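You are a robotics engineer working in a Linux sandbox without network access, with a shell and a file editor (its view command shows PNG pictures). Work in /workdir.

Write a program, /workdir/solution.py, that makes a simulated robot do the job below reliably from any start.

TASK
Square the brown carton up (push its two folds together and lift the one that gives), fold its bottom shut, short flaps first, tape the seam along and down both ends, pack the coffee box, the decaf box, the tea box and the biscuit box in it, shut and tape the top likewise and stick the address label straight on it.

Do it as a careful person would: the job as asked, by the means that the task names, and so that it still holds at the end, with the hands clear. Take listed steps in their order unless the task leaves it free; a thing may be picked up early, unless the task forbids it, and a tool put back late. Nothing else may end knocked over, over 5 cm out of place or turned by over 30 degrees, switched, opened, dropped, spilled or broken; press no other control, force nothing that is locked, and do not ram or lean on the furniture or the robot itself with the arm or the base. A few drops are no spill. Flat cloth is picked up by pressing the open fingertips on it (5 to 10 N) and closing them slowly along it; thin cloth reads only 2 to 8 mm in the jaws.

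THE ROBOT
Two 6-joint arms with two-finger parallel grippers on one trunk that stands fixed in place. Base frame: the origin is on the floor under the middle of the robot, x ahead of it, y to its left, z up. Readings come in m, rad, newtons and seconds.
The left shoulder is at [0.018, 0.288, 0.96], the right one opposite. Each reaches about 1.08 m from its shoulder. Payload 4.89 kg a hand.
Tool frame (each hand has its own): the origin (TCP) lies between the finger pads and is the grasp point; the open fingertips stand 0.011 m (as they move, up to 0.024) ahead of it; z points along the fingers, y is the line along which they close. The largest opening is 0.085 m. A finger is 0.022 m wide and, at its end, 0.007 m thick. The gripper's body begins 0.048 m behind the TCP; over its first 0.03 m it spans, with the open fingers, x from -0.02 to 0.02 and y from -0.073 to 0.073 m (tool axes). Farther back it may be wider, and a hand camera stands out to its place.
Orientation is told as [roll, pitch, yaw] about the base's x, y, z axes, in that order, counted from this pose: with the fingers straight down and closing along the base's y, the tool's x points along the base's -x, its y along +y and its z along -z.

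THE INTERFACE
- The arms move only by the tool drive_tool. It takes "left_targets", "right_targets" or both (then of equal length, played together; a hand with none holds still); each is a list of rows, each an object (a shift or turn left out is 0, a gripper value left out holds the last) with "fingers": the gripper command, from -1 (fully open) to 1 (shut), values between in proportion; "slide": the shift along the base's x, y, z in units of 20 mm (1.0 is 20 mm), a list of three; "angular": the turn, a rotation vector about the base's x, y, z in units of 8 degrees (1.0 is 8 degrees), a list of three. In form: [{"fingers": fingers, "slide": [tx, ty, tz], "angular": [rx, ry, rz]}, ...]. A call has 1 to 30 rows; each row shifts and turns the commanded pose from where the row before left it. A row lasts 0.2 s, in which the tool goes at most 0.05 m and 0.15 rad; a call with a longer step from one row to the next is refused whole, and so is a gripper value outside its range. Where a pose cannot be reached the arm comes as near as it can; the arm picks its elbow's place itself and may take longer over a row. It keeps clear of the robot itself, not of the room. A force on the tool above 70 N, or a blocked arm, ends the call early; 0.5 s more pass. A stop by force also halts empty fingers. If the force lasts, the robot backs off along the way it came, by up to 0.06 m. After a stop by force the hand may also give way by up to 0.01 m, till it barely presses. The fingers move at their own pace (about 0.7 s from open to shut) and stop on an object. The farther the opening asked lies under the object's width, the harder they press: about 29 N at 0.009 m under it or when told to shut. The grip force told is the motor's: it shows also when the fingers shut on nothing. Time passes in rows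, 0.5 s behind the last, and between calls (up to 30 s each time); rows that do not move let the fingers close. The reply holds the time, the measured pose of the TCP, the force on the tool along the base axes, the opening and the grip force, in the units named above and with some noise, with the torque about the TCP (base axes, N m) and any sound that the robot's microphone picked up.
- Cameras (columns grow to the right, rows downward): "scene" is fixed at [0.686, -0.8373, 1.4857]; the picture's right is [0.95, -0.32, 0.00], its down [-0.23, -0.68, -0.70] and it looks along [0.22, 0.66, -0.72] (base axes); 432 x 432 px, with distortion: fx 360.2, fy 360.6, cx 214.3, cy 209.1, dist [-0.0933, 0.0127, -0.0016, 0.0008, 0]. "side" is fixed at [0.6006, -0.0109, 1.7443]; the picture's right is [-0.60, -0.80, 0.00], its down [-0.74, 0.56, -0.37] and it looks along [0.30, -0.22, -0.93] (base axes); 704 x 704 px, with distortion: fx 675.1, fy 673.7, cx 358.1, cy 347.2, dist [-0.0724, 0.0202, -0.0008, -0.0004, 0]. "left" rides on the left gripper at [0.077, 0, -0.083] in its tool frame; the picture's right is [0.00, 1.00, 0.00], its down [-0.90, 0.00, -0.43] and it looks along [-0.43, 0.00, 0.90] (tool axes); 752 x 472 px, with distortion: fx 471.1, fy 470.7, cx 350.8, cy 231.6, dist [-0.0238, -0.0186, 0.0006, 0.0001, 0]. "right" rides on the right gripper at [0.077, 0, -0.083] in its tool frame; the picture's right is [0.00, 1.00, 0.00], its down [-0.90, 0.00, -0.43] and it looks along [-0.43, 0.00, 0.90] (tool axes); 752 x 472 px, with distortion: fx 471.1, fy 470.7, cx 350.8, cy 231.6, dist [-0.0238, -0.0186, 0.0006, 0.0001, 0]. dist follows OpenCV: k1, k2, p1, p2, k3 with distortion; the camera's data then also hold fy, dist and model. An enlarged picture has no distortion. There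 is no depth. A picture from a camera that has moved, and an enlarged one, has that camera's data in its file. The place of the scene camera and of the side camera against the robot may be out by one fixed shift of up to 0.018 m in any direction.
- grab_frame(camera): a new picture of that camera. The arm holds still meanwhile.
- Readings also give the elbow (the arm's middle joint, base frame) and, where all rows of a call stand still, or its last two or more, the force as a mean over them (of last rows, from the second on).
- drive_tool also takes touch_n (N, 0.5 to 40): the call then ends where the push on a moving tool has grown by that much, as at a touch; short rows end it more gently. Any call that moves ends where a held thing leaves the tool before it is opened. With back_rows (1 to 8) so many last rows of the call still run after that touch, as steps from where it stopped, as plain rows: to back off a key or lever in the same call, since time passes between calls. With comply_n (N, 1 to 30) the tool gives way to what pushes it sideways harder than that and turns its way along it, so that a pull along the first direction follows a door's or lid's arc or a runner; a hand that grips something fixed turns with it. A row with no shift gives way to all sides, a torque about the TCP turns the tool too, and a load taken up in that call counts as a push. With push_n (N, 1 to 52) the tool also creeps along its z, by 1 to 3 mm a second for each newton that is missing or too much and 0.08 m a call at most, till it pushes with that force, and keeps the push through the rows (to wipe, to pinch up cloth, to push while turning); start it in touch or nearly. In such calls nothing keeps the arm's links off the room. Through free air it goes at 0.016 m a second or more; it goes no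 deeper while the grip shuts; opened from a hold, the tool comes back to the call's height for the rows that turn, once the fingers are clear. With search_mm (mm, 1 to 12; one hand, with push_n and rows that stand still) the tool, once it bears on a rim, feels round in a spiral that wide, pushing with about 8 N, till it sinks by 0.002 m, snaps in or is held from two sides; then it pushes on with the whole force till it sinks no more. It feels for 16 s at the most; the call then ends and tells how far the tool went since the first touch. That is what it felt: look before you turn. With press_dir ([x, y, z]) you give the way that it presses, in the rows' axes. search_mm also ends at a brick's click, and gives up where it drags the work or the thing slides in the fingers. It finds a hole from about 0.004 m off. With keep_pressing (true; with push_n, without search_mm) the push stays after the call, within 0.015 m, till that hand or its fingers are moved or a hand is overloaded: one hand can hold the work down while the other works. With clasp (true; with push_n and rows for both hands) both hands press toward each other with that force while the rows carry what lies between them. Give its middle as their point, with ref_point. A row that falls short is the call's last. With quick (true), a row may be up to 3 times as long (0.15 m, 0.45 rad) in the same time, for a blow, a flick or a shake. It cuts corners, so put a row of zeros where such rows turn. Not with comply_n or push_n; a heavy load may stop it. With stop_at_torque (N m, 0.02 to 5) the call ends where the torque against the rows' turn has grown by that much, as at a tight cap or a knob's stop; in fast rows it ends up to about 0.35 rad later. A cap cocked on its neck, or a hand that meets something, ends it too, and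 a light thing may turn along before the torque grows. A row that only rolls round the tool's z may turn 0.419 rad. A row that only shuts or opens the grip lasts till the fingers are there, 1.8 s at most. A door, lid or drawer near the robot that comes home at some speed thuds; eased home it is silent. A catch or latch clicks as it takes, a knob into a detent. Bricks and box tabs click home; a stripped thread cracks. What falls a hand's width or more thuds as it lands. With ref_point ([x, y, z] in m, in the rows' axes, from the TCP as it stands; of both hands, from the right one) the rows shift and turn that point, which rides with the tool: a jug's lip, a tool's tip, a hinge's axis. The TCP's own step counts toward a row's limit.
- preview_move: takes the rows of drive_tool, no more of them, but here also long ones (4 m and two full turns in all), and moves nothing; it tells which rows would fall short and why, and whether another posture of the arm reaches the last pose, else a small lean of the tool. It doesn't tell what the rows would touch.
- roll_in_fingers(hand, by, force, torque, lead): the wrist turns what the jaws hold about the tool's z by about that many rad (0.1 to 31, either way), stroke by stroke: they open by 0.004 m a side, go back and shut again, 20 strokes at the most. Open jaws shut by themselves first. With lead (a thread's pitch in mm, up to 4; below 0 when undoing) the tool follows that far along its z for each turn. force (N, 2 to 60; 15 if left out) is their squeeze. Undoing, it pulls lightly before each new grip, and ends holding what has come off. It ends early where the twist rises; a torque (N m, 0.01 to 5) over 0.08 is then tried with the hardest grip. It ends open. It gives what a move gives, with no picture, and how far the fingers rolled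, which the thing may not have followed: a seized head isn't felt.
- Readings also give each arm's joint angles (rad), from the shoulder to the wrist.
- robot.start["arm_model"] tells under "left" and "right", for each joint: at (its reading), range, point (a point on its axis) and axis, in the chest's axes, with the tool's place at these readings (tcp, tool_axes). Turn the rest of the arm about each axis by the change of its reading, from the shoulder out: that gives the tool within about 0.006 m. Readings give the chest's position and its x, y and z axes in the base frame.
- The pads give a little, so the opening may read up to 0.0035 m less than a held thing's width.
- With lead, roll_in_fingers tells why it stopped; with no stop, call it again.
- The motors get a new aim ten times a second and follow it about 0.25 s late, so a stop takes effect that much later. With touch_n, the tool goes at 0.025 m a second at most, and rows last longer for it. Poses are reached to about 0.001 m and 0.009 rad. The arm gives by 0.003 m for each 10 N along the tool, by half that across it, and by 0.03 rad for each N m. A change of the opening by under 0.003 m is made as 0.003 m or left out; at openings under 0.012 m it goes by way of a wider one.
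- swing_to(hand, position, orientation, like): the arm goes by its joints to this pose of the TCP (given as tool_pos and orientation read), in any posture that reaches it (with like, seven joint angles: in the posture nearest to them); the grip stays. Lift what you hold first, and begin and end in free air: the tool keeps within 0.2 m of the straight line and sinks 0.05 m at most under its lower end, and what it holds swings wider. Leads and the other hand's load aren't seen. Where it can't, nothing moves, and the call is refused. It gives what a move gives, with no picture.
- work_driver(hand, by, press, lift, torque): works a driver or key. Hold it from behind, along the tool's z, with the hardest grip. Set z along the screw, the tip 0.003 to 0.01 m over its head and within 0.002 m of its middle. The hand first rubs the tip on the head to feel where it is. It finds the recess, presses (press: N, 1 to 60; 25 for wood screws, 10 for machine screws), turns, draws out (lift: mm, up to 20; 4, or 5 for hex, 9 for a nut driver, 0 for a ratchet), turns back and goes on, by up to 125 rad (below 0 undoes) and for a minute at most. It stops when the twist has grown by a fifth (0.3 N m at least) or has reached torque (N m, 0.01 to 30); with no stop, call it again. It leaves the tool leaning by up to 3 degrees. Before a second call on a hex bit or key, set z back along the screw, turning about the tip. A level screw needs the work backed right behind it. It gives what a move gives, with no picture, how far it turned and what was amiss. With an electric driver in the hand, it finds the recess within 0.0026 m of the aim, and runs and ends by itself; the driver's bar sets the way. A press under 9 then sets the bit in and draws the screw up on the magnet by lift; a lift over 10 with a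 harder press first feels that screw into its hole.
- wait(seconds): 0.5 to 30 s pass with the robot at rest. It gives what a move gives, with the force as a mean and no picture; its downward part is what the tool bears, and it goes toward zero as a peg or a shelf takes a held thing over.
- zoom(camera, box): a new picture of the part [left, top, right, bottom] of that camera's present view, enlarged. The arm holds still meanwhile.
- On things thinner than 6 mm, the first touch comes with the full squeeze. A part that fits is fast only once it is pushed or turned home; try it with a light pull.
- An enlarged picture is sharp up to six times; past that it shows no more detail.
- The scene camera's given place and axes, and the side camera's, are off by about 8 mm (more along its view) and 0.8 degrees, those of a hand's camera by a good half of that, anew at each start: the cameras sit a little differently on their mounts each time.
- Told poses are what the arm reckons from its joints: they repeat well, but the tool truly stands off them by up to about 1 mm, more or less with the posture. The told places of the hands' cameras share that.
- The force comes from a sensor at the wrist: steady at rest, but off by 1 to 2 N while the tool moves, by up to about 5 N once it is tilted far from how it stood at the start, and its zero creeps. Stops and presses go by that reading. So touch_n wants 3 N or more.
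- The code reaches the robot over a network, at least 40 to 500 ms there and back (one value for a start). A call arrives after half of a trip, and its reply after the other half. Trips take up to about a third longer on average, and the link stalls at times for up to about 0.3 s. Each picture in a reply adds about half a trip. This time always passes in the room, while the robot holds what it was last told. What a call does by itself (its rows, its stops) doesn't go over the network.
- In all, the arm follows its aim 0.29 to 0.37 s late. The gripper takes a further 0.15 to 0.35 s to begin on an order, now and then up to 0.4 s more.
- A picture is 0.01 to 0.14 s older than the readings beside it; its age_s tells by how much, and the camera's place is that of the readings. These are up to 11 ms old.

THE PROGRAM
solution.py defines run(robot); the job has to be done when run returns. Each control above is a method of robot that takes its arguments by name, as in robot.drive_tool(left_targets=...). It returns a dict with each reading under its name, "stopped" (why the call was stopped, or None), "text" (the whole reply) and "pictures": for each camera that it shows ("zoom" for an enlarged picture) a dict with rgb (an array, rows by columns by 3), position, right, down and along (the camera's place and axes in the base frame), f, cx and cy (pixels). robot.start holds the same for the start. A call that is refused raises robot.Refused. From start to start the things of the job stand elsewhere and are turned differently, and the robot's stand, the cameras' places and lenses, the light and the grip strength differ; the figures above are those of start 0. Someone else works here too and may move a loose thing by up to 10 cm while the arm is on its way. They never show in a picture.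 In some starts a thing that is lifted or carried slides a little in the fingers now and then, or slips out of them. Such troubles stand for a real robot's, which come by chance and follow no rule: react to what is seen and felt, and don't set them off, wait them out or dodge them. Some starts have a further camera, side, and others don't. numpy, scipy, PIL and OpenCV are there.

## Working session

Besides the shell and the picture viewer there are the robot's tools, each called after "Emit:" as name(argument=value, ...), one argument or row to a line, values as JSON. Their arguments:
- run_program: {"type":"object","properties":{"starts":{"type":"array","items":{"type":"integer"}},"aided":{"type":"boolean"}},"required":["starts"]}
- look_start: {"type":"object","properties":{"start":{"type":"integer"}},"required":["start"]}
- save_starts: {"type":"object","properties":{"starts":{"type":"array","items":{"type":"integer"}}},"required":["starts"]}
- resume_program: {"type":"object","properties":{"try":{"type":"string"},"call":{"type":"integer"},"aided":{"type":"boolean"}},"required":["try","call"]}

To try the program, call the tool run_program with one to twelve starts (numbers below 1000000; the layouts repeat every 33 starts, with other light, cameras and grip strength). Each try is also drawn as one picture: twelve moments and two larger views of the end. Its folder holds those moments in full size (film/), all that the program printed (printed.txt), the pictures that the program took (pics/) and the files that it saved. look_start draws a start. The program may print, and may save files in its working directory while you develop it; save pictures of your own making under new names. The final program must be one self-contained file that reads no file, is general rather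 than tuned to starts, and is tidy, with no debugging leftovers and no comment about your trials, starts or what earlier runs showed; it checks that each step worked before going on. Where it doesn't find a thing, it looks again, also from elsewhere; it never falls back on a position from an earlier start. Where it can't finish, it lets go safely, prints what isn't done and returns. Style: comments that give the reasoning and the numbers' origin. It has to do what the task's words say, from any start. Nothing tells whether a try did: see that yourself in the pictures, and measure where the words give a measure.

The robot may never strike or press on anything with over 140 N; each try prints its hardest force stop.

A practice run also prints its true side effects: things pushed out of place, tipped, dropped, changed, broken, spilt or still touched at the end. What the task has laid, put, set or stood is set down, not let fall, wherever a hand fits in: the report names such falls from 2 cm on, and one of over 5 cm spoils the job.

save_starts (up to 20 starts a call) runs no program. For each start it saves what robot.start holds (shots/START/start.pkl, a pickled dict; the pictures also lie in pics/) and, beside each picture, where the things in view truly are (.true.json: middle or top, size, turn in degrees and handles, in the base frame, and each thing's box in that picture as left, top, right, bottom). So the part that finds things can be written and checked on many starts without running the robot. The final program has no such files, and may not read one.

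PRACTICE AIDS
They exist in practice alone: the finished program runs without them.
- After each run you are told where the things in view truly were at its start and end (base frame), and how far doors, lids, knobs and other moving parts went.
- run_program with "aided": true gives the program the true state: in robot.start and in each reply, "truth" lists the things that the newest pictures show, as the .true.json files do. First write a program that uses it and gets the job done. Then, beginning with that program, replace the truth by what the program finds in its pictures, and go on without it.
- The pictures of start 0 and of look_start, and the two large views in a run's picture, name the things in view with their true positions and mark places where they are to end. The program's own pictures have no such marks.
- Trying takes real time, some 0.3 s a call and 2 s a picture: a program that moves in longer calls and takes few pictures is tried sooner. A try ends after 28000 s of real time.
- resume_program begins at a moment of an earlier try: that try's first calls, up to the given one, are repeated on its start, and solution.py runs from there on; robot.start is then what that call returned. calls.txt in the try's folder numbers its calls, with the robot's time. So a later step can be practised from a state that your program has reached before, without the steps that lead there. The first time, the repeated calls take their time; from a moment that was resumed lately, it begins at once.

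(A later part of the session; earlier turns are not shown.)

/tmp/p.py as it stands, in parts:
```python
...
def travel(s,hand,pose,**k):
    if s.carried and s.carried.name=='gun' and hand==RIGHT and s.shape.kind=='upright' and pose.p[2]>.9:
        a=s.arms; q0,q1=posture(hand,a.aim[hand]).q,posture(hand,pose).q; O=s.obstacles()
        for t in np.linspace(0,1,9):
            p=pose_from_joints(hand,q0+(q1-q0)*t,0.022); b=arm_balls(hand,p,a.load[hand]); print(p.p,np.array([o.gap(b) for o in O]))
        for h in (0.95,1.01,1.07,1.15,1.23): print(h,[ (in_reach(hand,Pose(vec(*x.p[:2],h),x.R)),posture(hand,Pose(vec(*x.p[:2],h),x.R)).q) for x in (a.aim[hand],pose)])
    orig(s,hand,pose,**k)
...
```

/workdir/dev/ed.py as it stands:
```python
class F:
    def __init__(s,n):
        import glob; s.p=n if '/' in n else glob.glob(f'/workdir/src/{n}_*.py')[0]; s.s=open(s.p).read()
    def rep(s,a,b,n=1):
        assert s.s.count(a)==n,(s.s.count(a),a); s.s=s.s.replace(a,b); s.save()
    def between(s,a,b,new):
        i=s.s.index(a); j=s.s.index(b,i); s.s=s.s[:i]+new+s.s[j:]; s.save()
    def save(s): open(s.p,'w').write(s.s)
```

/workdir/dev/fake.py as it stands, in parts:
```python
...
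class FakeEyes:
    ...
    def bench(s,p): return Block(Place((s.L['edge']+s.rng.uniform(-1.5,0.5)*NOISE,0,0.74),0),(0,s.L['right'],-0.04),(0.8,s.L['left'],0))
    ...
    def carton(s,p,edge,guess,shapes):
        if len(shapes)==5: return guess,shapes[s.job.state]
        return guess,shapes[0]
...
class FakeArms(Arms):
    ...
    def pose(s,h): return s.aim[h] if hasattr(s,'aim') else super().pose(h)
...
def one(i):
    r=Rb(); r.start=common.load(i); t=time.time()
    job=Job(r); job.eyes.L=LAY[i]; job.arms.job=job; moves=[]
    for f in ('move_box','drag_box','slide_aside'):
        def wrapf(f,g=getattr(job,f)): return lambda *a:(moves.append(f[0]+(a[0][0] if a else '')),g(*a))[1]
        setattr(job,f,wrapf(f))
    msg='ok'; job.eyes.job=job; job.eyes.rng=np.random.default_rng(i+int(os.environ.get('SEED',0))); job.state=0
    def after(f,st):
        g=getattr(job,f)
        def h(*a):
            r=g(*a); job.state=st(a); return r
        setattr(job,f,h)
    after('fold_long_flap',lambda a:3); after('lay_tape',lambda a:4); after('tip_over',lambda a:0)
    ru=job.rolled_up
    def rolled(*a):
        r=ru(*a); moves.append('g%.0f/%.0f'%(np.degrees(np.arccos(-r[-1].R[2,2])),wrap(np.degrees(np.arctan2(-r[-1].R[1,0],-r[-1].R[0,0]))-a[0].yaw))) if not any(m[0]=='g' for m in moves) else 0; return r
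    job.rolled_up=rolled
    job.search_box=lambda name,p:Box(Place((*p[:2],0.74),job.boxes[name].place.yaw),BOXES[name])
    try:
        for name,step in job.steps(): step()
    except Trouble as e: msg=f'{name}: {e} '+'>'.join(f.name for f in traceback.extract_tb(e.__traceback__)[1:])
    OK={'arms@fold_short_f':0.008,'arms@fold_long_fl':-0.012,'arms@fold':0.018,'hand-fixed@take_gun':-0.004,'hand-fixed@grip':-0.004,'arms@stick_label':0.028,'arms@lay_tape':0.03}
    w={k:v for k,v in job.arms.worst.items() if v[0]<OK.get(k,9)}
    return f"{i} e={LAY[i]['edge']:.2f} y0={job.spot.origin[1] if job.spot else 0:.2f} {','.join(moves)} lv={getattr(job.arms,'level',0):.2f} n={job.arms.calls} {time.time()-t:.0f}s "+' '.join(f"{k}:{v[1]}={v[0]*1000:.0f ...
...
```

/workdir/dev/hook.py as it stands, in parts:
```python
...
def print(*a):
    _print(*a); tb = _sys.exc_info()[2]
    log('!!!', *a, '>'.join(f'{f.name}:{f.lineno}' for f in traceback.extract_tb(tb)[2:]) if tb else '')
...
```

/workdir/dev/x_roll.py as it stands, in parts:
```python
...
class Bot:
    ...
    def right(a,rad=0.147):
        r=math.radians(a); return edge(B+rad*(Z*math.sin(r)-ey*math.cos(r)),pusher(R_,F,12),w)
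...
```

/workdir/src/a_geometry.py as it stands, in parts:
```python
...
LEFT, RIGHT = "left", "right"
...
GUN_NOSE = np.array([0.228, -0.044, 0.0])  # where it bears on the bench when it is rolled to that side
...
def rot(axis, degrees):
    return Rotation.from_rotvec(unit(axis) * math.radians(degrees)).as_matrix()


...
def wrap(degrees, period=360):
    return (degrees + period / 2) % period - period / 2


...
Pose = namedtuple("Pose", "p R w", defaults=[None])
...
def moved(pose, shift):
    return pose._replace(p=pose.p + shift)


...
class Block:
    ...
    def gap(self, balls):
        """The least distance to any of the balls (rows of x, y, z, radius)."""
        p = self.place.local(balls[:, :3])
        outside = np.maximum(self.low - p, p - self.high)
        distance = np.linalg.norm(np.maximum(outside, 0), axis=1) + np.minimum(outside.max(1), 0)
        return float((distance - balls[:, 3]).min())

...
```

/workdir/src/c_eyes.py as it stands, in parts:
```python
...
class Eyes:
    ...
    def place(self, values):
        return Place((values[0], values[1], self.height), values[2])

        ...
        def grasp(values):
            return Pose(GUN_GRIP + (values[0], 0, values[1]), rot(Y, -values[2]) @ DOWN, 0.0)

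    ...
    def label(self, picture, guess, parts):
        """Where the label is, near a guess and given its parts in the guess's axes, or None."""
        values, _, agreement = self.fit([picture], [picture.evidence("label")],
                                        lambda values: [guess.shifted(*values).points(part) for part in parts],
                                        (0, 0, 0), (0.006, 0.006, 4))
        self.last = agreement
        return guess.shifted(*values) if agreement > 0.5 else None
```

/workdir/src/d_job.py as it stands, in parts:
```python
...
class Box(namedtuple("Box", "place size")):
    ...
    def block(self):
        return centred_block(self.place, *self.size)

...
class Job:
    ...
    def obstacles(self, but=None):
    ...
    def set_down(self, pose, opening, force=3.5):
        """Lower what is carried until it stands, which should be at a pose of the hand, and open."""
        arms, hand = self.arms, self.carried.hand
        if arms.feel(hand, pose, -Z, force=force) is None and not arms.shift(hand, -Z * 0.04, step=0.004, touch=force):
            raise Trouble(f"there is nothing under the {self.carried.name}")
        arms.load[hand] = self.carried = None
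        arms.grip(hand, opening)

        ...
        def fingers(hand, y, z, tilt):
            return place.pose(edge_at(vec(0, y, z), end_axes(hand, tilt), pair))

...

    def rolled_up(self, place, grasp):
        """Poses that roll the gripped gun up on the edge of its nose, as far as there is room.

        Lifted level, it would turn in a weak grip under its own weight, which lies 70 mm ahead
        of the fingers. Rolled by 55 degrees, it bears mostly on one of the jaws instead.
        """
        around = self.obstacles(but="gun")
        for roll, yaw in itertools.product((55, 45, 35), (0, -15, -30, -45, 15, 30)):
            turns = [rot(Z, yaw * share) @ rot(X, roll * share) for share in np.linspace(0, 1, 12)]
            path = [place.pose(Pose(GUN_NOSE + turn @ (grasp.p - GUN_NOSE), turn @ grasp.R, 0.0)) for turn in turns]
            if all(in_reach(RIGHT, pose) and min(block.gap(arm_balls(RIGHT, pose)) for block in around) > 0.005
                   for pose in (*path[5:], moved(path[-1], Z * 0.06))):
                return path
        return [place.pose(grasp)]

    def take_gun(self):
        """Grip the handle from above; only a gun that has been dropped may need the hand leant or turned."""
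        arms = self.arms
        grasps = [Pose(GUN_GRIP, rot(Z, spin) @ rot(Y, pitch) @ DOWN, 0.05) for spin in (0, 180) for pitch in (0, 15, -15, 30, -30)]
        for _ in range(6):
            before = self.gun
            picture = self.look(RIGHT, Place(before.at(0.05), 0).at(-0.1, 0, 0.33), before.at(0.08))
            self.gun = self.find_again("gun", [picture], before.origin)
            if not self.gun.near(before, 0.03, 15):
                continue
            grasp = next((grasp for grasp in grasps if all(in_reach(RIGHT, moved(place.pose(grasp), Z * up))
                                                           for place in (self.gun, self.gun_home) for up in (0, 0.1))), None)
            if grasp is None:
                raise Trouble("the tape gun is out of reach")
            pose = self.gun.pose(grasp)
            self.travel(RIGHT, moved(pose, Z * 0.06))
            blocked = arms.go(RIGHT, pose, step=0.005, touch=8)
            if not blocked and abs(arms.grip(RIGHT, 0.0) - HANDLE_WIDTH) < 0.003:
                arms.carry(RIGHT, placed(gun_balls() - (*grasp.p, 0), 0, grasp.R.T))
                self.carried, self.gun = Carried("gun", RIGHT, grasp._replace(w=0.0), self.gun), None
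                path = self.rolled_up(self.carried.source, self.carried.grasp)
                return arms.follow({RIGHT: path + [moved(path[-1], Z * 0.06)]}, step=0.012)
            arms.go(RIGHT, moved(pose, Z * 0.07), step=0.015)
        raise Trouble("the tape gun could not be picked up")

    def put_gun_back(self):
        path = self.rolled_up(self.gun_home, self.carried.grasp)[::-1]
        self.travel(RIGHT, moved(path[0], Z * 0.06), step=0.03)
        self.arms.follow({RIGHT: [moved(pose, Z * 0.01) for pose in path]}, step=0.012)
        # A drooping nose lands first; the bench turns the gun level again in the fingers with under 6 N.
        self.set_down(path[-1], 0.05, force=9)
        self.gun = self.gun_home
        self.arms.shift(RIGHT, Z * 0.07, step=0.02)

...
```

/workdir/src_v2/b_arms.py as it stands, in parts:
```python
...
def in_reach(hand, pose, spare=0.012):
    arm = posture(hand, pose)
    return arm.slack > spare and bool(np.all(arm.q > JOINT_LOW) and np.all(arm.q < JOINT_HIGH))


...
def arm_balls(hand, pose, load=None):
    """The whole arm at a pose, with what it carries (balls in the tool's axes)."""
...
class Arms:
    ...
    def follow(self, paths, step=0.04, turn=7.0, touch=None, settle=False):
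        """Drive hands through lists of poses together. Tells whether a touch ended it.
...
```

```bash
cd /workdir && python3 - <<'E'
exec(open('dev/ed.py').read())
d=F('d')
d.between("    def rolled_up(self","    def take_gun(",'''    def gun_way(self, place, grasp):
        """Poses that roll the gripped gun up on the edge of its nose, lift it and swing it to the right.

        Lifted level, it would turn in a weak grip under its own weight, which lies 70 mm ahead of
        the fingers. Rolled by 55 degrees it bears mostly on one jaw. So it goes level only for want of room.
        """
        around, shares = self.obstacles(but="gun"), np.linspace(0, 1, 12)
        for yaw in (0, -15, -30, -45):
            turns = [rot(Z, yaw * share) @ rot(X, 55 * share) for share in shares]
            way = [Pose(GUN_NOSE + turn @ (grasp.p - GUN_NOSE), turn @ grasp.R, 0.0) for turn in turns]
            way += [Pose(way[-1].p + Z * 0.19 * share, rot(Z, yaw - (70 + yaw) * share) @ rot(X, 55 + 15 * share) @ grasp.R, 0.0)
                    for share in shares[1:]]
            way = [place.pose(pose) for pose in way]
            if all(in_reach(RIGHT, pose) and min(block.gap(arm_balls(RIGHT, pose)) for block in around) > 0.005 for pose in way[5:]):
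                return way
        return [moved(place.pose(grasp), Z * 0.1 * share) for share in shares]

''')
d.rep('''                path = self.rolled_up(self.carried.source, self.carried.grasp)
                return arms.follow({RIGHT: path + [moved(path[-1], Z * 0.06)]}, step=0.012)
''','''                return arms.follow({RIGHT: self.gun_way(self.carried.source, self.carried.grasp)})
''')
d.rep('''        path = self.rolled_up(self.gun_home, self.carried.grasp)[::-1]
        self.travel(RIGHT, moved(path[0], Z * 0.06), step=0.03)
        self.arms.follow({RIGHT: [moved(pose, Z * 0.01) for pose in path]}, step=0.012)
''','''        way = self.gun_way(self.gun_home, self.carried.grasp)[::-1]
        self.travel(RIGHT, way[0], step=0.03)
        self.arms.follow({RIGHT: [moved(pose, Z * 0.01) for pose in way[1:]]})
''')
d.rep("self.set_down(path[-1], 0.05, force=9)","self.set_down(way[-1], 0.05, force=9)")
f=F('/workdir/dev/fake.py')
f.between("    ru=job.rolled_up","    job.search_box","""    ru=job.gun_way
    def rolled(*a):
        r=ru(*a); g='g%.0f'%wrap(np.degrees(np.arctan2(-r[11].R[1,0],-r[11].R[0,0]))-a[0].yaw) if len(r)>12 else 'gLEVEL'
        if g not in moves: moves.append(g)
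        return r
    job.gun_way=rolled
""")
f.rep("'arms@lay_tape':0.03","'arms@lay_tape':0.008")
E
NOISE=0.003 TILT=0 python3 dev/fake.py
```

```text
0 e=0.64 y0=-0.12 mc,mt,mb,g0,s lv=0.51 n=323 10s  | ok
1 e=0.48 y0=-0.16 g0 lv=0.51 n=283 6s  | ok
2 e=0.58 y0=-0.19 mb,g0 lv=0.51 n=291 8s  | ok
3 e=0.49 y0=-0.18 mt,g0 lv=0.51 n=294 7s  | ok
4 e=0.60 y0=-0.16 mc,md,g0,mb lv=0.51 n=314 8s  | ok
5 e=0.53 y0=-0.09 mt,md,g0 lv=0.51 n=300 7s  | ok
6 e=0.63 y0=-0.13 mc,g0,md,dd,md lv=0.51 n=308 7s  | ok
7 e=0.58 y0=-0.18 mc,md,dd,md,g-15,mt,s lv=0.55 n=331 9s  | ok
8 e=0.60 y0=-0.17 mt,g0 lv=0.51 n=294 7s  | ok
9 e=0.59 y0=-0.16 mc,g0 lv=0.51 n=293 7s  | ok
10 e=0.54 y0=-0.19 g0 lv=0.51 n=284 7s  | ok
11 e=0.58 y0=-0.19 mc,mb,g0,s lv=0.51 n=311 9s  | ok
12 e=0.60 y0=-0.08 mc,g0 lv=0.51 n=292 8s arm-obst@bring_flat:1283=-6 | ok
13 e=0.64 y0=-0.12 mc,mt,g-15,mc lv=0.51 n=313 9s  | ok
14 e=0.58 y0=-0.18 mc,g0,mt lv=0.51 n=303 8s  | ok
15 e=0.60 y0=-0.17 mc,g-45,mb,db,g0 lv=0.51 n=299 8s  | ok
16 e=0.53 y0=-0.20 g0 lv=0.51 n=279 6s  | ok
17 e=0.64 y0=-0.12 mc,g0 lv=0.51 n=292 8s  | ok
18 e=0.53 y0=-0.15 mc,mt,g0,mb lv=0.51 n=314 8s arm-obst@bring_flat:1283=-43 | ok
19 e=0.64 y0=-0.13 mc,g-15 lv=0.51 n=292 8s  | ok
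20 e=0.59 y0=-0.12 mc,g0 lv=0.51 n=292 8s  | ok
21 e=0.64 y0=-0.12 mc,md,g0,mt lv=0.51 n=314 9s  | ok
22 e=0.56 y0=-0.08 mt,g-30,g0 lv=0.51 n=293 8s  | ok
23 e=0.58 y0=-0.18 mc,mt,g0 lv=0.51 n=306 9s  | ok
24 e=0.51 y0=-0.20 mt,g0 lv=0.51 n=291 7s  | ok
25 e=0.58 y0=-0.19 mc,g0,mt lv=0.51 n=304 8s  | ok
26 e=0.49 y0=-0.20 mc,md,g0,mb lv=0.51 n=326 10s  | ok
27 e=0.53 y0=-0.12 mc,g0 lv=0.51 n=295 8s  | ok
28 e=0.60 y0=-0.14 md,g0,s lv=0.51 n=299 7s  | ok
29 e=0.69 y0=-0.07 mc,mt,mb,md,g-30,s lv=0.51 n=338 14s arms@see_carton:1037=34 arms@lay_tape:1626=8 | ok
30 e=0.53 y0=-0.20 mc,g0 lv=0.51 n=296 7s  | ok
31 e=0.55 y0=-0.12 mc,md,g0,mt lv=0.51 n=312 8s  | ok
32 e=0.64 y0=-0.13 md,mb,g-15,mc lv=0.51 n=311 10s  | ok
```

```bash
cd /workdir && cat > /tmp/p.py <<'E'
import sys; sys.argv=['x']; exec(open('/workdir/dev/fake.py').read().split("if __name__")[0])
np.set_printoptions(precision=3,suppress=True,linewidth=200)
orig=Job.travel
def travel(s,hand,pose,**k):
    if traceback.extract_stack()[-2].name=='bring_flat':
        b=arm_balls(hand,pose); O=s.obstacles(); g=np.array([o.gap(b) for o in O]); i=g.argmin()
        j=np.argmin([O[i].gap(x[None]) for x in b]); print(hand,pose.p,pose.R[:,2],g,b[j],j,len(b),s.carton.origin,s.carton.yaw,s.bench.place.origin)
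    orig(s,hand,pose,**k)
Job.travel=travel
print(one(18)); print(one(12))
E
NOISE=0.003 python3 /tmp/p.py
```

```text
left [ 0.765 -0.058  0.823] [ 0.    -0.139 -0.99 ] [0.059 0.049 0.096 0.434 0.371 0.466 0.1   0.222 0.133 0.157 0.125] [ 0.768 -0.06   0.808  0.009] 66 80 [ 0.838 -0.204  0.74 ] 27.0 [0.528 0.    0.74 ]
right [ 0.91  -0.35   0.823] [ 0.     0.139 -0.99 ] [ 0.059  0.049  0.37   0.21   0.107  0.139 -0.045  0.596  0.455  0.485  0.461] [ 0.953 -0.361  0.902  0.02 ] 67 80 [ 0.838 -0.204  0.74 ] 27.0 [0.528 0.    0.74 ]
18 e=0.53 y0=-0.15 mc,mt,g0,mb lv=0.51 n=314 9s arm-obst@bring_flat:1283=-43 | ok
left [ 0.641 -0.08   0.823] [ 0.    -0.139 -0.99 ] [0.059 0.049 0.28  0.348 0.32  0.432 0.288 0.192 0.204 0.291 0.401] [ 0.644 -0.082  0.808  0.009] 66 80 [ 0.796 -0.124  0.74 ] 75.0 [0.592 0.    0.74 ]
right [ 0.949 -0.169  0.823] [ 0.051  0.151 -0.987] [ 0.059  0.049  0.327  0.219  0.129  0.177 -0.017  0.411  0.223  0.498  0.274] [ 0.989 -0.178  0.879  0.02 ] 69 80 [ 0.796 -0.124  0.74 ] 75.0 [0.592 0.    0.74 ]
12 e=0.60 y0=-0.08 mc,g0 lv=0.51 n=292 8s arm-obst@bring_flat:1283=-6 | ok
```

```bash
cd /workdir
python3 dev/build.py dev
```

```text
(no output)
```

Emit:
run_program(
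  starts=[39,62,51,33,45,44,61,35],
  aided=true,
)

```text
start 39: the program ran to its end; ended at 1068 s after 399 calls; force stops 0; side effects: none; picture: runs/047_start39/film.png
truly, at the start (base frame, m): brown carton middle [0.747, -0.163, 0.742], turned -94.0 degrees; coffee box middle [0.71, 0.072, 0.761], turned 29.0 degrees; brown carton inside top [0.703, -0.16, 0.818], turned -94.0 degrees; decaf box middle [1.057, 0.191, 0.761], turned -94.0 degrees; tea box middle [0.731, 0.269, 0.76], turned -33.0 degrees; biscuit box middle [0.823, 0.152, 0.759], turned 99.0 degrees; address label middle [0.961, 0.057, 0.815], turned -103.0 degrees; brown carton back bottom flap middle [0.648, -0.306, 0.751], turned to 0.0 degrees (shut 90.0, open 0.0); brown carton front bottom flap middle [0.659, -0.157, 0.742], turned to 0.0 degrees (shut 90.0, open 0.0); brown carton back wall middle [0.737, -0.313, 0.751], turned to 178.0 degrees (shut 90.0, open 0.0); brown carton left bottom flap middle [0.665, -0.122, 0.748], turned to 0.0 degrees (shut 90.0, open 0.0); brown carton left wall middle [0.75, -0.128, 0.748], turned to 2.0 degrees (shut 90.0, open 0.0); brown carton back top flap middle [0.826, -0.319, 0.751], turned to 0.0 degrees (shut 90.0, open 0.0); brown carton front top flap middle [0.836, -0.169, 0.742], turned to 0.0 degrees (shut 90.0, open 0.0); brown carton left top flap middle [0.835, -0.134, 0.748], turned to 0.0 degrees (shut 90.0, open 0.0)
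truly, at the end (base frame, m): brown carton middle [0.806, -0.104, 0.793], turned -74.0 degrees; coffee box middle [0.714, -0.082, 0.768], turned 107.0 degrees; brown carton inside top [0.732, -0.125, 0.748], turned -74.0 degrees; decaf box middle [0.746, -0.18, 0.768], turned 107.0 degrees; tea box middle [0.716, -0.082, 0.809], turned 107.0 degrees; biscuit box middle [0.744, -0.177, 0.808], turned 107.0 degrees; address label middle [0.697, -0.14, 0.845], turned -163.0 degrees
truly, parts that move: brown carton back bottom flap turns from 90 (shut) to 0 (open) degrees: 0 at the start, -0.6 to 90.3 on the way, 90 at the end; brown carton front bottom flap turns from 90 (shut) to 0 (open) degrees: 0 at the start, 0 to 90.3 on the way, 90 at the end; brown carton back wall turns from 90 (shut) to 0 (open) degrees: 178 at the start, 81.9 to 178 on the way, 91 at the end; brown carton left bottom flap turns from 90 (shut) to 0 (open) degrees: 0 at the start, 0 to 130.9 on the way, 89.7 at the end; brown carton left wall turns from 90 (shut) to 0 (open) degrees: 2 at the start, 2 to 98.1 on the way, 89 at the end; brown carton back top flap turns from 90 (shut) to 0 (open) degrees: 0 at the start, 0 to 90.3 on the way, 90.1 at the end; brown carton front top flap turns from 90 (shut) to 0 (open) degrees: 0 at the start, 0 to 90.3 on the way, 90.1 at the end; brown carton left top flap turns from 90 (shut) to 0 (open) degrees: 0 at the start, 0 to 90 on the way, 89.8 at the end
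All steps are done.

start 62: the program ran to its end; ended at 1639 s after 608 calls; force stops 0; side effects: none; picture: runs/047_start62/film.png
truly, at the start (base frame, m): brown carton middle [0.841, -0.305, 0.742], turned -94.0 degrees; coffee box middle [0.86, 0.052, 0.761], turned -15.0 degrees; brown carton inside top [0.797, -0.302, 0.818], turned -94.0 degrees; decaf box middle [0.75, 0.17, 0.761], turned -130.0 degrees; tea box middle [0.874, -0.061, 0.76], turned -58.0 degrees; biscuit box middle [0.763, -0.086, 0.759], turned -59.0 degrees; address label middle [1.04, 0.055, 0.815], turned -69.0 degrees; brown carton back bottom flap middle [0.743, -0.448, 0.751], turned to 0.0 degrees (shut 90.0, open 0.0); brown carton back wall middle [0.831, -0.455, 0.751], turned to 178.0 degrees (shut 90.0, open 0.0); brown carton front bottom flap middle [0.753, -0.299, 0.742], turned to 0.0 degrees (shut 90.0, open 0.0); brown carton left bottom flap middle [0.759, -0.264, 0.748], turned to 0.0 degrees (shut 90.0, open 0.0); brown carton left wall middle [0.844, -0.27, 0.748], turned to 2.0 degrees (shut 90.0, open 0.0); brown carton back top flap middle [0.92, -0.461, 0.751], turned to 0.0 degrees (shut 90.0, open 0.0); brown carton front top flap middle [0.93, -0.311, 0.742], turned to 0.0 degrees (shut 90.0, open 0.0)
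truly, at the end (base frame, m): brown carton middle [0.739, -0.106, 0.866], turned -58.0 degrees; coffee box middle [0.921, 0.192, 0.761], turned 0.0 degrees; brown carton inside top [0.803, -0.065, 0.911], turned -58.0 degrees; decaf box middle [0.755, -0.709, 0.761], turned -179.0 degrees; tea box middle [0.855, -0.566, 0.76], turned 79.0 degrees; biscuit box middle [0.753, -0.619, 0.759], turned 0.0 degrees; address label middle [1.04, 0.055, 0.815], turned -69.0 degrees
truly, parts that move: brown carton back bottom flap turns from 90 (shut) to 0 (open) degrees: 0 at the start, 0 to 90.3 on the way, 90.2 at the end; brown carton back wall turns from 90 (shut) to 0 (open) degrees: 178 at the start, 66.5 to 178 on the way, 91.7 at the end; brown carton front bottom flap turns from 90 (shut) to 0 (open) degrees: 0 at the start, 0 to 90.3 on the way, 90.3 at the end; brown carton left bottom flap turns from 90 (shut) to 0 (open) degrees: 0 at the start, 0 to 124.3 on the way, 90 at the end; brown carton left wall turns from 90 (shut) to 0 (open) degrees: 2 at the start, 2 to 113.5 on the way, 88.3 at the end; brown carton back top flap turns from 90 (shut) to 0 (open) degrees: 0 at the start, 0 to 2.5 on the way, 1.9 at the end; brown carton front top flap turns from 90 (shut) to 0 (open) degrees: 0 at the start, -2 to 2.1 on the way, 0.6 at the end; brown carton left top flap turns from 90 (shut) to 0 (open) degrees: 0 at the start, 0 to 0 on the way, -0 at the end
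Could not shut and tape the bottom: right hand out of reach, approached as far as the arm can: row 1 (row 1: the arm would meet the other arm; short by 0.007 m and 0.035 rad).
Could not shut and tape the bottom: right hand out of reach, approached as far as the arm can: row 1 (row 1: the arm would meet the other arm; short by 0.004 m and 0.017 rad).
Could not shut and tape the bottom: right hand out of reach, approached as far as the arm can: row 1 (row 1: the arm would meet the other arm; short by 0.005 m and 0.035 rad).
Could not shut and tape the bottom: right hand out of reach, approached as far as the arm can: row 1 (row 1: the arm would meet the other arm; short by 0.005 m and 0.017 rad).
Could not shut and tape the bottom: right hand out of reach, approached as far as the arm can: row 1 (row 1: the arm would meet the other arm; short by 0.004 m and 0.017 rad).
Could not shut and tape the bottom: right hand out of reach, approached as far as the arm can: row 1 (row 1: the arm would meet the other arm; short by 0.006 m and 0.017 rad).
Could not shut and tape the bottom: right hand out of reach, approached as far as the arm can: row 1 (row 1: the arm would meet the other arm; short by 0.006 m and 0.035 rad).
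Not done: shut and tape the bottom; lay it on its side; stand it upright; pack the boxes; shut and tape the top; stick the label on.

start 51: the program ran to its end; ended at 1070 s after 384 calls; force stops 0; side effects: none; picture: runs/047_start51/film.png
truly, at the start (base frame, m): brown carton middle [0.806, -0.14, 0.742], turned -63.0 degrees; coffee box middle [0.598, 0.017, 0.761], turned -45.0 degrees; brown carton inside top [0.766, -0.16, 0.818], turned -63.0 degrees; decaf box middle [0.64, 0.263, 0.761], turned 172.0 degrees; tea box middle [0.698, 0.078, 0.76], turned -82.0 degrees; biscuit box middle [0.807, 0.158, 0.759], turned -82.0 degrees; address label middle [0.918, 0.109, 0.815], turned -92.0 degrees; brown carton back bottom flap middle [0.794, -0.314, 0.751], turned to 0.0 degrees (shut 90.0, open 0.0); brown carton front bottom flap middle [0.726, -0.18, 0.742], turned to 0.1 degrees (shut 90.0, open 0.0); brown carton right bottom flap middle [0.813, -0.344, 0.744], turned to 0.0 degrees (shut 90.0, open 0.0); brown carton left bottom flap middle [0.714, -0.147, 0.748], turned to 0.0 degrees (shut 90.0, open 0.0); brown carton back wall middle [0.873, -0.274, 0.751], turned to 178.0 degrees (shut 90.0, open 0.0); brown carton left wall middle [0.79, -0.109, 0.748], turned to 2.0 degrees (shut 90.0, open 0.0); red tape gun middle [0.756, -0.525, 0.769], turned -16.0 degrees; label feeder middle [0.921, 0.109, 0.777], turned -92.0 degrees; brown carton back top flap middle [0.953, -0.234, 0.751], turned to -0.1 degrees (shut 90.0, open 0.0)
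truly, at the end (base frame, m): brown carton middle [0.701, -0.125, 0.792], turned -73.0 degrees; coffee box middle [0.611, -0.098, 0.768], turned 107.0 degrees; brown carton inside top [0.627, -0.147, 0.748], turned -73.0 degrees; decaf box middle [0.642, -0.195, 0.768], turned 107.0 degrees; tea box middle [0.612, -0.1, 0.809], turned 107.0 degrees; biscuit box middle [0.641, -0.195, 0.808], turned -72.0 degrees; address label middle [0.595, -0.165, 0.845], turned -161.0 degrees; brown carton right top flap middle [0.649, -0.219, 0.839], turned to 89.8 degrees (shut 90.0, open 0.0); brown carton back top flap middle [0.591, -0.16, 0.843], turned to 90.1 degrees (shut 90.0, open 0.0); brown carton right wall middle [0.66, -0.255, 0.792], turned to 89.1 degrees (shut 90.0, open 0.0); brown carton back wall middle [0.554, -0.171, 0.792], turned to 90.9 degrees (shut 90.0, open 0.0)
truly, parts that move: brown carton back bottom flap turns from 90 (shut) to 0 (open) degrees: 0 at the start, 0 to 90.3 on the way, 90 at the end; brown carton front bottom flap turns from 90 (shut) to 0 (open) degrees: 0.1 at the start, 0 to 90.3 on the way, 90 at the end; brown carton right bottom flap turns from 90 (shut) to 0 (open) degrees: 0 at the start, 0 to 127.5 on the way, 89.7 at the end; brown carton left bottom flap turns from 90 (shut) to 0 (open) degrees: 0 at the start, 0 to 125.4 on the way, 89.7 at the end; brown carton back wall turns from 90 (shut) to 0 (open) degrees: 178 at the start, 59.6 to 178 on the way, 90.9 at the end; brown carton left wall turns from 90 (shut) to 0 (open) degrees: 2 at the start, 2 to 120.4 on the way, 89.1 at the end; brown carton back top flap turns from 90 (shut) to 0 (open) degrees: -0.1 at the start, -0.7 to 90.3 on the way, 90.1 at the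 end; brown carton front top flap turns from 90 (shut) to 0 (open) degrees: 0 at the start, -0.1 to 90.3 on the way, 90.1 at the end
Could not square the carton: the left hand has lost what it carried.
All steps are done.

start 33: the program ran to its end; ended at 1094 s after 399 calls; force stops 0; side effects: none; picture: runs/047_start33/film.png
truly, at the start (base frame, m): brown carton middle [0.836, -0.292, 0.742], turned -63.0 degrees; coffee box middle [0.737, -0.089, 0.761], turned 99.0 degrees; brown carton inside top [0.796, -0.312, 0.818], turned -63.0 degrees; decaf box middle [0.922, 0.162, 0.761], turned 30.0 degrees; tea box middle [0.834, -0.089, 0.76], turned -24.0 degrees; biscuit box middle [0.715, 0.05, 0.759], turned 2.0 degrees; address label middle [1.008, -0.134, 0.815], turned -95.0 degrees; brown carton left bottom flap middle [0.744, -0.299, 0.748], turned to 0.0 degrees (shut 90.0, open 0.0); brown carton front bottom flap middle [0.756, -0.332, 0.742], turned to 0.0 degrees (shut 90.0, open 0.0); brown carton left wall middle [0.82, -0.261, 0.748], turned to 2.0 degrees (shut 90.0, open 0.0); brown carton back bottom flap middle [0.824, -0.466, 0.751], turned to 0.0 degrees (shut 90.0, open 0.0); brown carton back wall middle [0.903, -0.426, 0.751], turned to 178.0 degrees (shut 90.0, open 0.0); brown carton left top flap middle [0.896, -0.223, 0.748], turned to 0.0 degrees (shut 90.0, open 0.0); brown carton front top flap middle [0.915, -0.252, 0.742], turned to 0.0 degrees (shut 90.0, open 0.0); brown carton back top flap middle [0.982, -0.386, 0.751], turned to 0.0 degrees (shut 90.0, open 0.0)
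truly, at the end (base frame, m): brown carton middle [0.805, -0.236, 0.793], turned -72.0 degrees; coffee box middle [0.714, -0.216, 0.768], turned 107.0 degrees; brown carton inside top [0.732, -0.26, 0.748], turned -72.0 degrees; decaf box middle [0.746, -0.311, 0.768], turned -72.0 degrees; tea box middle [0.707, 0.126, 0.76], turned 90.0 degrees; biscuit box middle [0.745, -0.31, 0.808], turned -73.0 degrees; address label middle [0.697, -0.278, 0.845], turned -163.0 degrees; brown carton back top flap middle [0.696, -0.274, 0.843], turned to 90.1 degrees (shut 90.0, open 0.0); brown carton back wall middle [0.659, -0.286, 0.792], turned to 91.0 degrees (shut 90.0, open 0.0); brown carton right top flap middle [0.754, -0.331, 0.839], turned to 89.8 degrees (shut 90.0, open 0.0)
truly, parts that move: brown carton left bottom flap turns from 90 (shut) to 0 (open) degrees: 0 at the start, 0 to 123.9 on the way, 89.7 at the end; brown carton front bottom flap turns from 90 (shut) to 0 (open) degrees: 0 at the start, 0 to 90.3 on the way, 89.9 at the end; brown carton left wall turns from 90 (shut) to 0 (open) degrees: 2 at the start, 2 to 111.4 on the way, 89 at the end; brown carton back bottom flap turns from 90 (shut) to 0 (open) degrees: 0 at the start, -0.5 to 90.3 on the way, 89.9 at the end; brown carton back wall turns from 90 (shut) to 0 (open) degrees: 178 at the start, 68.6 to 178 on the way, 91 at the end; brown carton left top flap turns from 90 (shut) to 0 (open) degrees: 0 at the start, 0 to 90 on the way, 89.8 at the end; brown carton front top flap turns from 90 (shut) to 0 (open) degrees: 0 at the start, -0.4 to 90.3 on the way, 90.1 at the end; brown carton back top flap turns from 90 (shut) to 0 (open) degrees: 0 at the start, 0 to 90.3 on the way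, 90.1 at the end
All steps are done.

start 45: the program ran to its end; ended at 985 s after 356 calls; force stops 0; side effects: none; picture: runs/047_start45/film.png
truly, at the start (base frame, m): brown carton middle [0.725, -0.104, 0.742], turned -15.0 degrees; coffee box middle [0.677, 0.128, 0.761], turned 11.0 degrees; brown carton inside top [0.713, -0.147, 0.818], turned -15.0 degrees; decaf box middle [0.707, 0.233, 0.761], turned -149.0 degrees; tea box middle [0.862, 0.09, 0.76], turned -71.0 degrees; biscuit box middle [0.75, 0.346, 0.759], turned 9.0 degrees; address label middle [0.937, 0.258, 0.815], turned -105.0 degrees; brown carton left bottom flap middle [0.669, -0.177, 0.748], turned to 0.0 degrees (shut 90.0, open 0.0); brown carton left wall middle [0.691, -0.095, 0.748], turned to 2.0 degrees (shut 90.0, open 0.0); brown carton front bottom flap middle [0.702, -0.19, 0.742], turned to 0.0 degrees (shut 90.0, open 0.0); brown carton left top flap middle [0.712, -0.013, 0.748], turned to 0.0 degrees (shut 90.0, open 0.0); brown carton front top flap middle [0.747, -0.018, 0.742], turned to 0.0 degrees (shut 90.0, open 0.0); brown carton back bottom flap middle [0.847, -0.228, 0.751], turned to 0.0 degrees (shut 90.0, open 0.0); brown carton back wall middle [0.87, -0.142, 0.751], turned to 178.0 degrees (shut 90.0, open 0.0); brown carton back top flap middle [0.892, -0.056, 0.751], turned to 0.0 degrees (shut 90.0, open 0.0)
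truly, at the end (base frame, m): brown carton middle [0.757, -0.029, 0.793], turned -72.0 degrees; coffee box middle [0.668, -0.01, 0.768], turned 108.0 degrees; brown carton inside top [0.684, -0.053, 0.748], turned -72.0 degrees; decaf box middle [0.699, -0.104, 0.768], turned 109.0 degrees; tea box middle [0.668, -0.011, 0.809], turned 108.0 degrees; biscuit box middle [0.699, -0.102, 0.808], turned -72.0 degrees; address label middle [0.65, -0.07, 0.845], turned -161.0 degrees
truly, parts that move: brown carton left bottom flap turns from 90 (shut) to 0 (open) degrees: 0 at the start, 0 to 126.6 on the way, 89.7 at the end; brown carton left wall turns from 90 (shut) to 0 (open) degrees: 2 at the start, 2 to 119.1 on the way, 89 at the end; brown carton front bottom flap turns from 90 (shut) to 0 (open) degrees: 0 at the start, 0 to 90.3 on the way, 89.9 at the end; brown carton left top flap turns from 90 (shut) to 0 (open) degrees: 0 at the start, 0 to 90 on the way, 89.8 at the end; brown carton front top flap turns from 90 (shut) to 0 (open) degrees: 0 at the start, -0.8 to 90.3 on the way, 90.1 at the end; brown carton back bottom flap turns from 90 (shut) to 0 (open) degrees: 0 at the start, -0.1 to 90.3 on the way, 90 at the end; brown carton back wall turns from 90 (shut) to 0 (open) degrees: 178 at the start, 60.9 to 178 on the way, 91 at the end; brown carton back top flap turns from 90 (shut) to 0 (open) degrees: 0 at the start, 0 to 90.3 on the way, 90.1 at the end
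All steps are done.

start 44: the program ran to its end; ended at 1112 s after 375 calls; force stops 0; side effects: none; picture: runs/047_start44/film.png
truly, at the start (base frame, m): brown carton middle [0.781, -0.275, 0.742], turned -101.0 degrees; coffee box middle [0.658, -0.048, 0.761], turned -92.0 degrees; brown carton inside top [0.737, -0.267, 0.818], turned -101.0 degrees; decaf box middle [0.726, 0.2, 0.761], turned -146.0 degrees; tea box middle [0.663, 0.056, 0.76], turned -159.0 degrees; biscuit box middle [0.759, -0.061, 0.759], turned 119.0 degrees; address label middle [0.922, -0.027, 0.815], turned -69.0 degrees; brown carton back bottom flap middle [0.666, -0.406, 0.751], turned to 0.0 degrees (shut 90.0, open 0.0); brown carton back wall middle [0.753, -0.422, 0.751], turned to 178.0 degrees (shut 90.0, open 0.0); brown carton front bottom flap middle [0.694, -0.258, 0.742], turned to 0.0 degrees (shut 90.0, open 0.0); brown carton left bottom flap middle [0.704, -0.225, 0.748], turned to 0.0 degrees (shut 90.0, open 0.0); brown carton left wall middle [0.788, -0.241, 0.748], turned to 2.0 degrees (shut 90.0, open 0.0); brown carton back top flap middle [0.84, -0.439, 0.751], turned to 0.0 degrees (shut 90.0, open 0.0); brown carton front top flap middle [0.868, -0.292, 0.742], turned to 0.0 degrees (shut 90.0, open 0.0); brown carton left top flap middle [0.871, -0.256, 0.748], turned to 0.0 degrees (shut 90.0, open 0.0); red tape gun middle [0.779, -0.612, 0.769], turned 8.0 degrees
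truly, at the end (base frame, m): brown carton middle [0.752, -0.251, 0.793], turned -72.0 degrees; coffee box middle [0.66, -0.228, 0.768], turned -73.0 degrees; brown carton inside top [0.679, -0.274, 0.748], turned -72.0 degrees; decaf box middle [0.693, -0.323, 0.768], turned 107.0 degrees; biscuit box middle [0.693, -0.322, 0.808], turned 108.0 degrees; address label middle [0.646, -0.29, 0.845], turned -162.0 degrees; brown carton back top flap middle [0.642, -0.288, 0.843], turned to 90.1 degrees (shut 90.0, open 0.0); brown carton right top flap middle [0.701, -0.346, 0.839], turned to 89.8 degrees (shut 90.0, open 0.0); brown carton back wall middle [0.606, -0.3, 0.792], turned to 91.0 degrees (shut 90.0, open 0.0); brown carton left top flap middle [0.657, -0.205, 0.839], turned to 89.8 degrees (shut 90.0, open 0.0); brown carton front top flap middle [0.715, -0.262, 0.843], turned to 90.1 degrees (shut 90.0, open 0.0); brown carton right wall middle [0.713, -0.382, 0.792], turned to 89.0 degrees (shut 90.0, open 0.0)
truly, parts that move: brown carton back bottom flap turns from 90 (shut) to 0 (open) degrees: 0 at the start, -0.5 to 90.3 on the way, 89.9 at the end; brown carton back wall turns from 90 (shut) to 0 (open) degrees: 178 at the start, 82.5 to 178 on the way, 91 at the end; brown carton front bottom flap turns from 90 (shut) to 0 (open) degrees: 0 at the start, -0.1 to 90.3 on the way, 89.9 at the end; brown carton left bottom flap turns from 90 (shut) to 0 (open) degrees: 0 at the start, 0 to 129.3 on the way, 89.7 at the end; brown carton left wall turns from 90 (shut) to 0 (open) degrees: 2 at the start, 2 to 97.6 on the way, 89 at the end; brown carton back top flap turns from 90 (shut) to 0 (open) degrees: 0 at the start, 0 to 90.3 on the way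, 90.1 at the end; brown carton front top flap turns from 90 (shut) to 0 (open) degrees: 0 at the start, -0.5 to 90.3 on the way, 90.1 at the end; brown carton left top flap turns from 90 (shut) to 0 (open) degrees: 0 at the start, 0 to 90 on the way, 89.8 at the end
All steps are done.

start 61: the program ran to its end; ended at 1006 s after 351 calls; force stops 0; side effects: none; picture: runs/047_start61/film.png
truly, at the start (base frame, m): brown carton middle [0.75, -0.149, 0.742], turned -90.0 degrees; coffee box middle [0.704, 0.284, 0.761], turned -4.0 degrees; brown carton inside top [0.706, -0.149, 0.818], turned -90.0 degrees; decaf box middle [0.734, 0.062, 0.761], turned 85.0 degrees; tea box middle [0.9, 0.183, 0.76], turned -107.0 degrees; biscuit box middle [0.815, 0.165, 0.759], turned 103.0 degrees; address label middle [0.966, 0.036, 0.815], turned -73.0 degrees; brown carton back bottom flap middle [0.661, -0.298, 0.751], turned to 0.0 degrees (shut 90.0, open 0.0); brown carton back wall middle [0.75, -0.299, 0.751], turned to 178.0 degrees (shut 90.0, open 0.0); brown carton front bottom flap middle [0.661, -0.149, 0.742], turned to 0.0 degrees (shut 90.0, open 0.0); brown carton left bottom flap middle [0.665, -0.113, 0.748], turned to 0.0 degrees (shut 90.0, open 0.0); brown carton left wall middle [0.75, -0.114, 0.748], turned to 2.0 degrees (shut 90.0, open 0.0); brown carton back top flap middle [0.838, -0.299, 0.751], turned to 0.0 degrees (shut 90.0, open 0.0); brown carton front top flap middle [0.839, -0.149, 0.742], turned to 0.0 degrees (shut 90.0, open 0.0); brown carton left top flap middle [0.835, -0.114, 0.748], turned to 0.0 degrees (shut 90.0, open 0.0); red tape gun middle [0.812, -0.522, 0.769], turned -8.0 degrees
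truly, at the end (base frame, m): brown carton middle [0.758, -0.122, 0.793], turned -72.0 degrees; coffee box middle [0.668, -0.104, 0.768], turned 108.0 degrees; brown carton inside top [0.685, -0.146, 0.748], turned -72.0 degrees; decaf box middle [0.699, -0.196, 0.768], turned -72.0 degrees; tea box middle [0.67, -0.106, 0.809], turned -72.0 degrees; biscuit box middle [0.7, -0.194, 0.808], turned 108.0 degrees; address label middle [0.651, -0.167, 0.845], turned -162.0 degrees; brown carton right top flap middle [0.708, -0.217, 0.839], turned to 89.8 degrees (shut 90.0, open 0.0); brown carton back top flap middle [0.649, -0.16, 0.843], turned to 90.1 degrees (shut 90.0, open 0.0)
truly, parts that move: brown carton back bottom flap turns from 90 (shut) to 0 (open) degrees: 0 at the start, -0.5 to 90.3 on the way, 89.9 at the end; brown carton back wall turns from 90 (shut) to 0 (open) degrees: 178 at the start, 82.6 to 178 on the way, 91 at the end; brown carton front bottom flap turns from 90 (shut) to 0 (open) degrees: 0 at the start, -0.1 to 90.3 on the way, 89.9 at the end; brown carton left bottom flap turns from 90 (shut) to 0 (open) degrees: 0 at the start, 0 to 126.2 on the way, 89.7 at the end; brown carton left wall turns from 90 (shut) to 0 (open) degrees: 2 at the start, 2 to 97.4 on the way, 89 at the end; brown carton back top flap turns from 90 (shut) to 0 (open) degrees: 0 at the start, -0.1 to 90.3 on the way, 90.1 at the end; brown carton front top flap turns from 90 (shut) to 0 (open) degrees: 0 at the start, -0.1 to 90.3 on the way, 90.1 at the end; brown carton left top flap turns from 90 (shut) to 0 (open) degrees: 0 at the start, 0 to 90 on the way, 89.8 at the end
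All steps are done.

start 35: the program ran to its end; ended at 987 s after 355 calls; force stops 0; side effects: none; picture: runs/047_start35/film.png
truly, at the start (base frame, m): brown carton middle [0.759, -0.152, 0.742], turned -94.0 degrees; coffee box middle [0.669, 0.132, 0.761], turned 81.0 degrees; brown carton inside top [0.715, -0.149, 0.818], turned -94.0 degrees; decaf box middle [0.658, 0.277, 0.761], turned -172.0 degrees; tea box middle [0.779, 0.212, 0.76], turned -52.0 degrees; biscuit box middle [0.775, 0.052, 0.759], turned -114.0 degrees; address label middle [0.943, 0.042, 0.815], turned -84.0 degrees; brown carton back bottom flap middle [0.66, -0.295, 0.751], turned to 0.0 degrees (shut 90.0, open 0.0); brown carton right bottom flap middle [0.661, -0.331, 0.744], turned to -0.0 degrees (shut 90.0, open 0.0); brown carton front bottom flap middle [0.671, -0.146, 0.742], turned to 0.0 degrees (shut 90.0, open 0.0); brown carton left bottom flap middle [0.677, -0.111, 0.748], turned to 0.0 degrees (shut 90.0, open 0.0); brown carton back wall middle [0.749, -0.302, 0.751], turned to 178.0 degrees (shut 90.0, open 0.0); brown carton right wall middle [0.746, -0.337, 0.744], turned to 2.0 degrees (shut 90.0, open 0.0); brown carton left wall middle [0.762, -0.117, 0.748], turned to 2.0 degrees (shut 90.0, open 0.0); brown carton back top flap middle [0.837, -0.308, 0.751], turned to 0.0 degrees (shut 90.0, open 0.0); brown carton right top flap middle [0.831, -0.343, 0.744], turned to -0.0 degrees (shut 90.0, open 0.0)
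truly, at the end (base frame, m): brown carton middle [0.756, -0.149, 0.792], turned -72.0 degrees; coffee box middle [0.668, -0.127, 0.768], turned 109.0 degrees; decaf box middle [0.7, -0.223, 0.768], turned 108.0 degrees; tea box middle [0.668, -0.127, 0.809], turned 108.0 degrees; biscuit box middle [0.699, -0.223, 0.808], turned 109.0 degrees; address label middle [0.647, -0.188, 0.845], turned -162.0 degrees; brown carton back top flap middle [0.647, -0.187, 0.843], turned to 90.1 degrees (shut 90.0, open 0.0); brown carton right top flap middle [0.706, -0.244, 0.839], turned to 89.8 degrees (shut 90.0, open 0.0); brown carton back wall middle [0.611, -0.199, 0.792], turned to 91.0 degrees (shut 90.0, open 0.0)
truly, parts that move: brown carton back bottom flap turns from 90 (shut) to 0 (open) degrees: 0 at the start, -0.5 to 90.3 on the way, 90 at the end; brown carton right bottom flap turns from 90 (shut) to 0 (open) degrees: -0 at the start, -0 to 126.7 on the way, 89.7 at the end; brown carton front bottom flap turns from 90 (shut) to 0 (open) degrees: 0 at the start, 0 to 90.3 on the way, 90 at the end; brown carton left bottom flap turns from 90 (shut) to 0 (open) degrees: 0 at the start, 0 to 127 on the way, 89.7 at the end; brown carton back wall turns from 90 (shut) to 0 (open) degrees: 178 at the start, 82.6 to 178 on the way, 91 at the end; brown carton right wall turns from 90 (shut) to 0 (open) degrees: 2 at the start, 2 to 97.4 on the way, 89 at the end; brown carton left wall turns from 90 (shut) to 0 (open) degrees: 2 at the start, 2 to 97.4 on the way, 89 at the end; brown carton back top flap turns from 90 (shut) to 0 (open) degrees: 0 at the start, 0 to 90.3 on the way, 90.1 at the end
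All steps are done.
```

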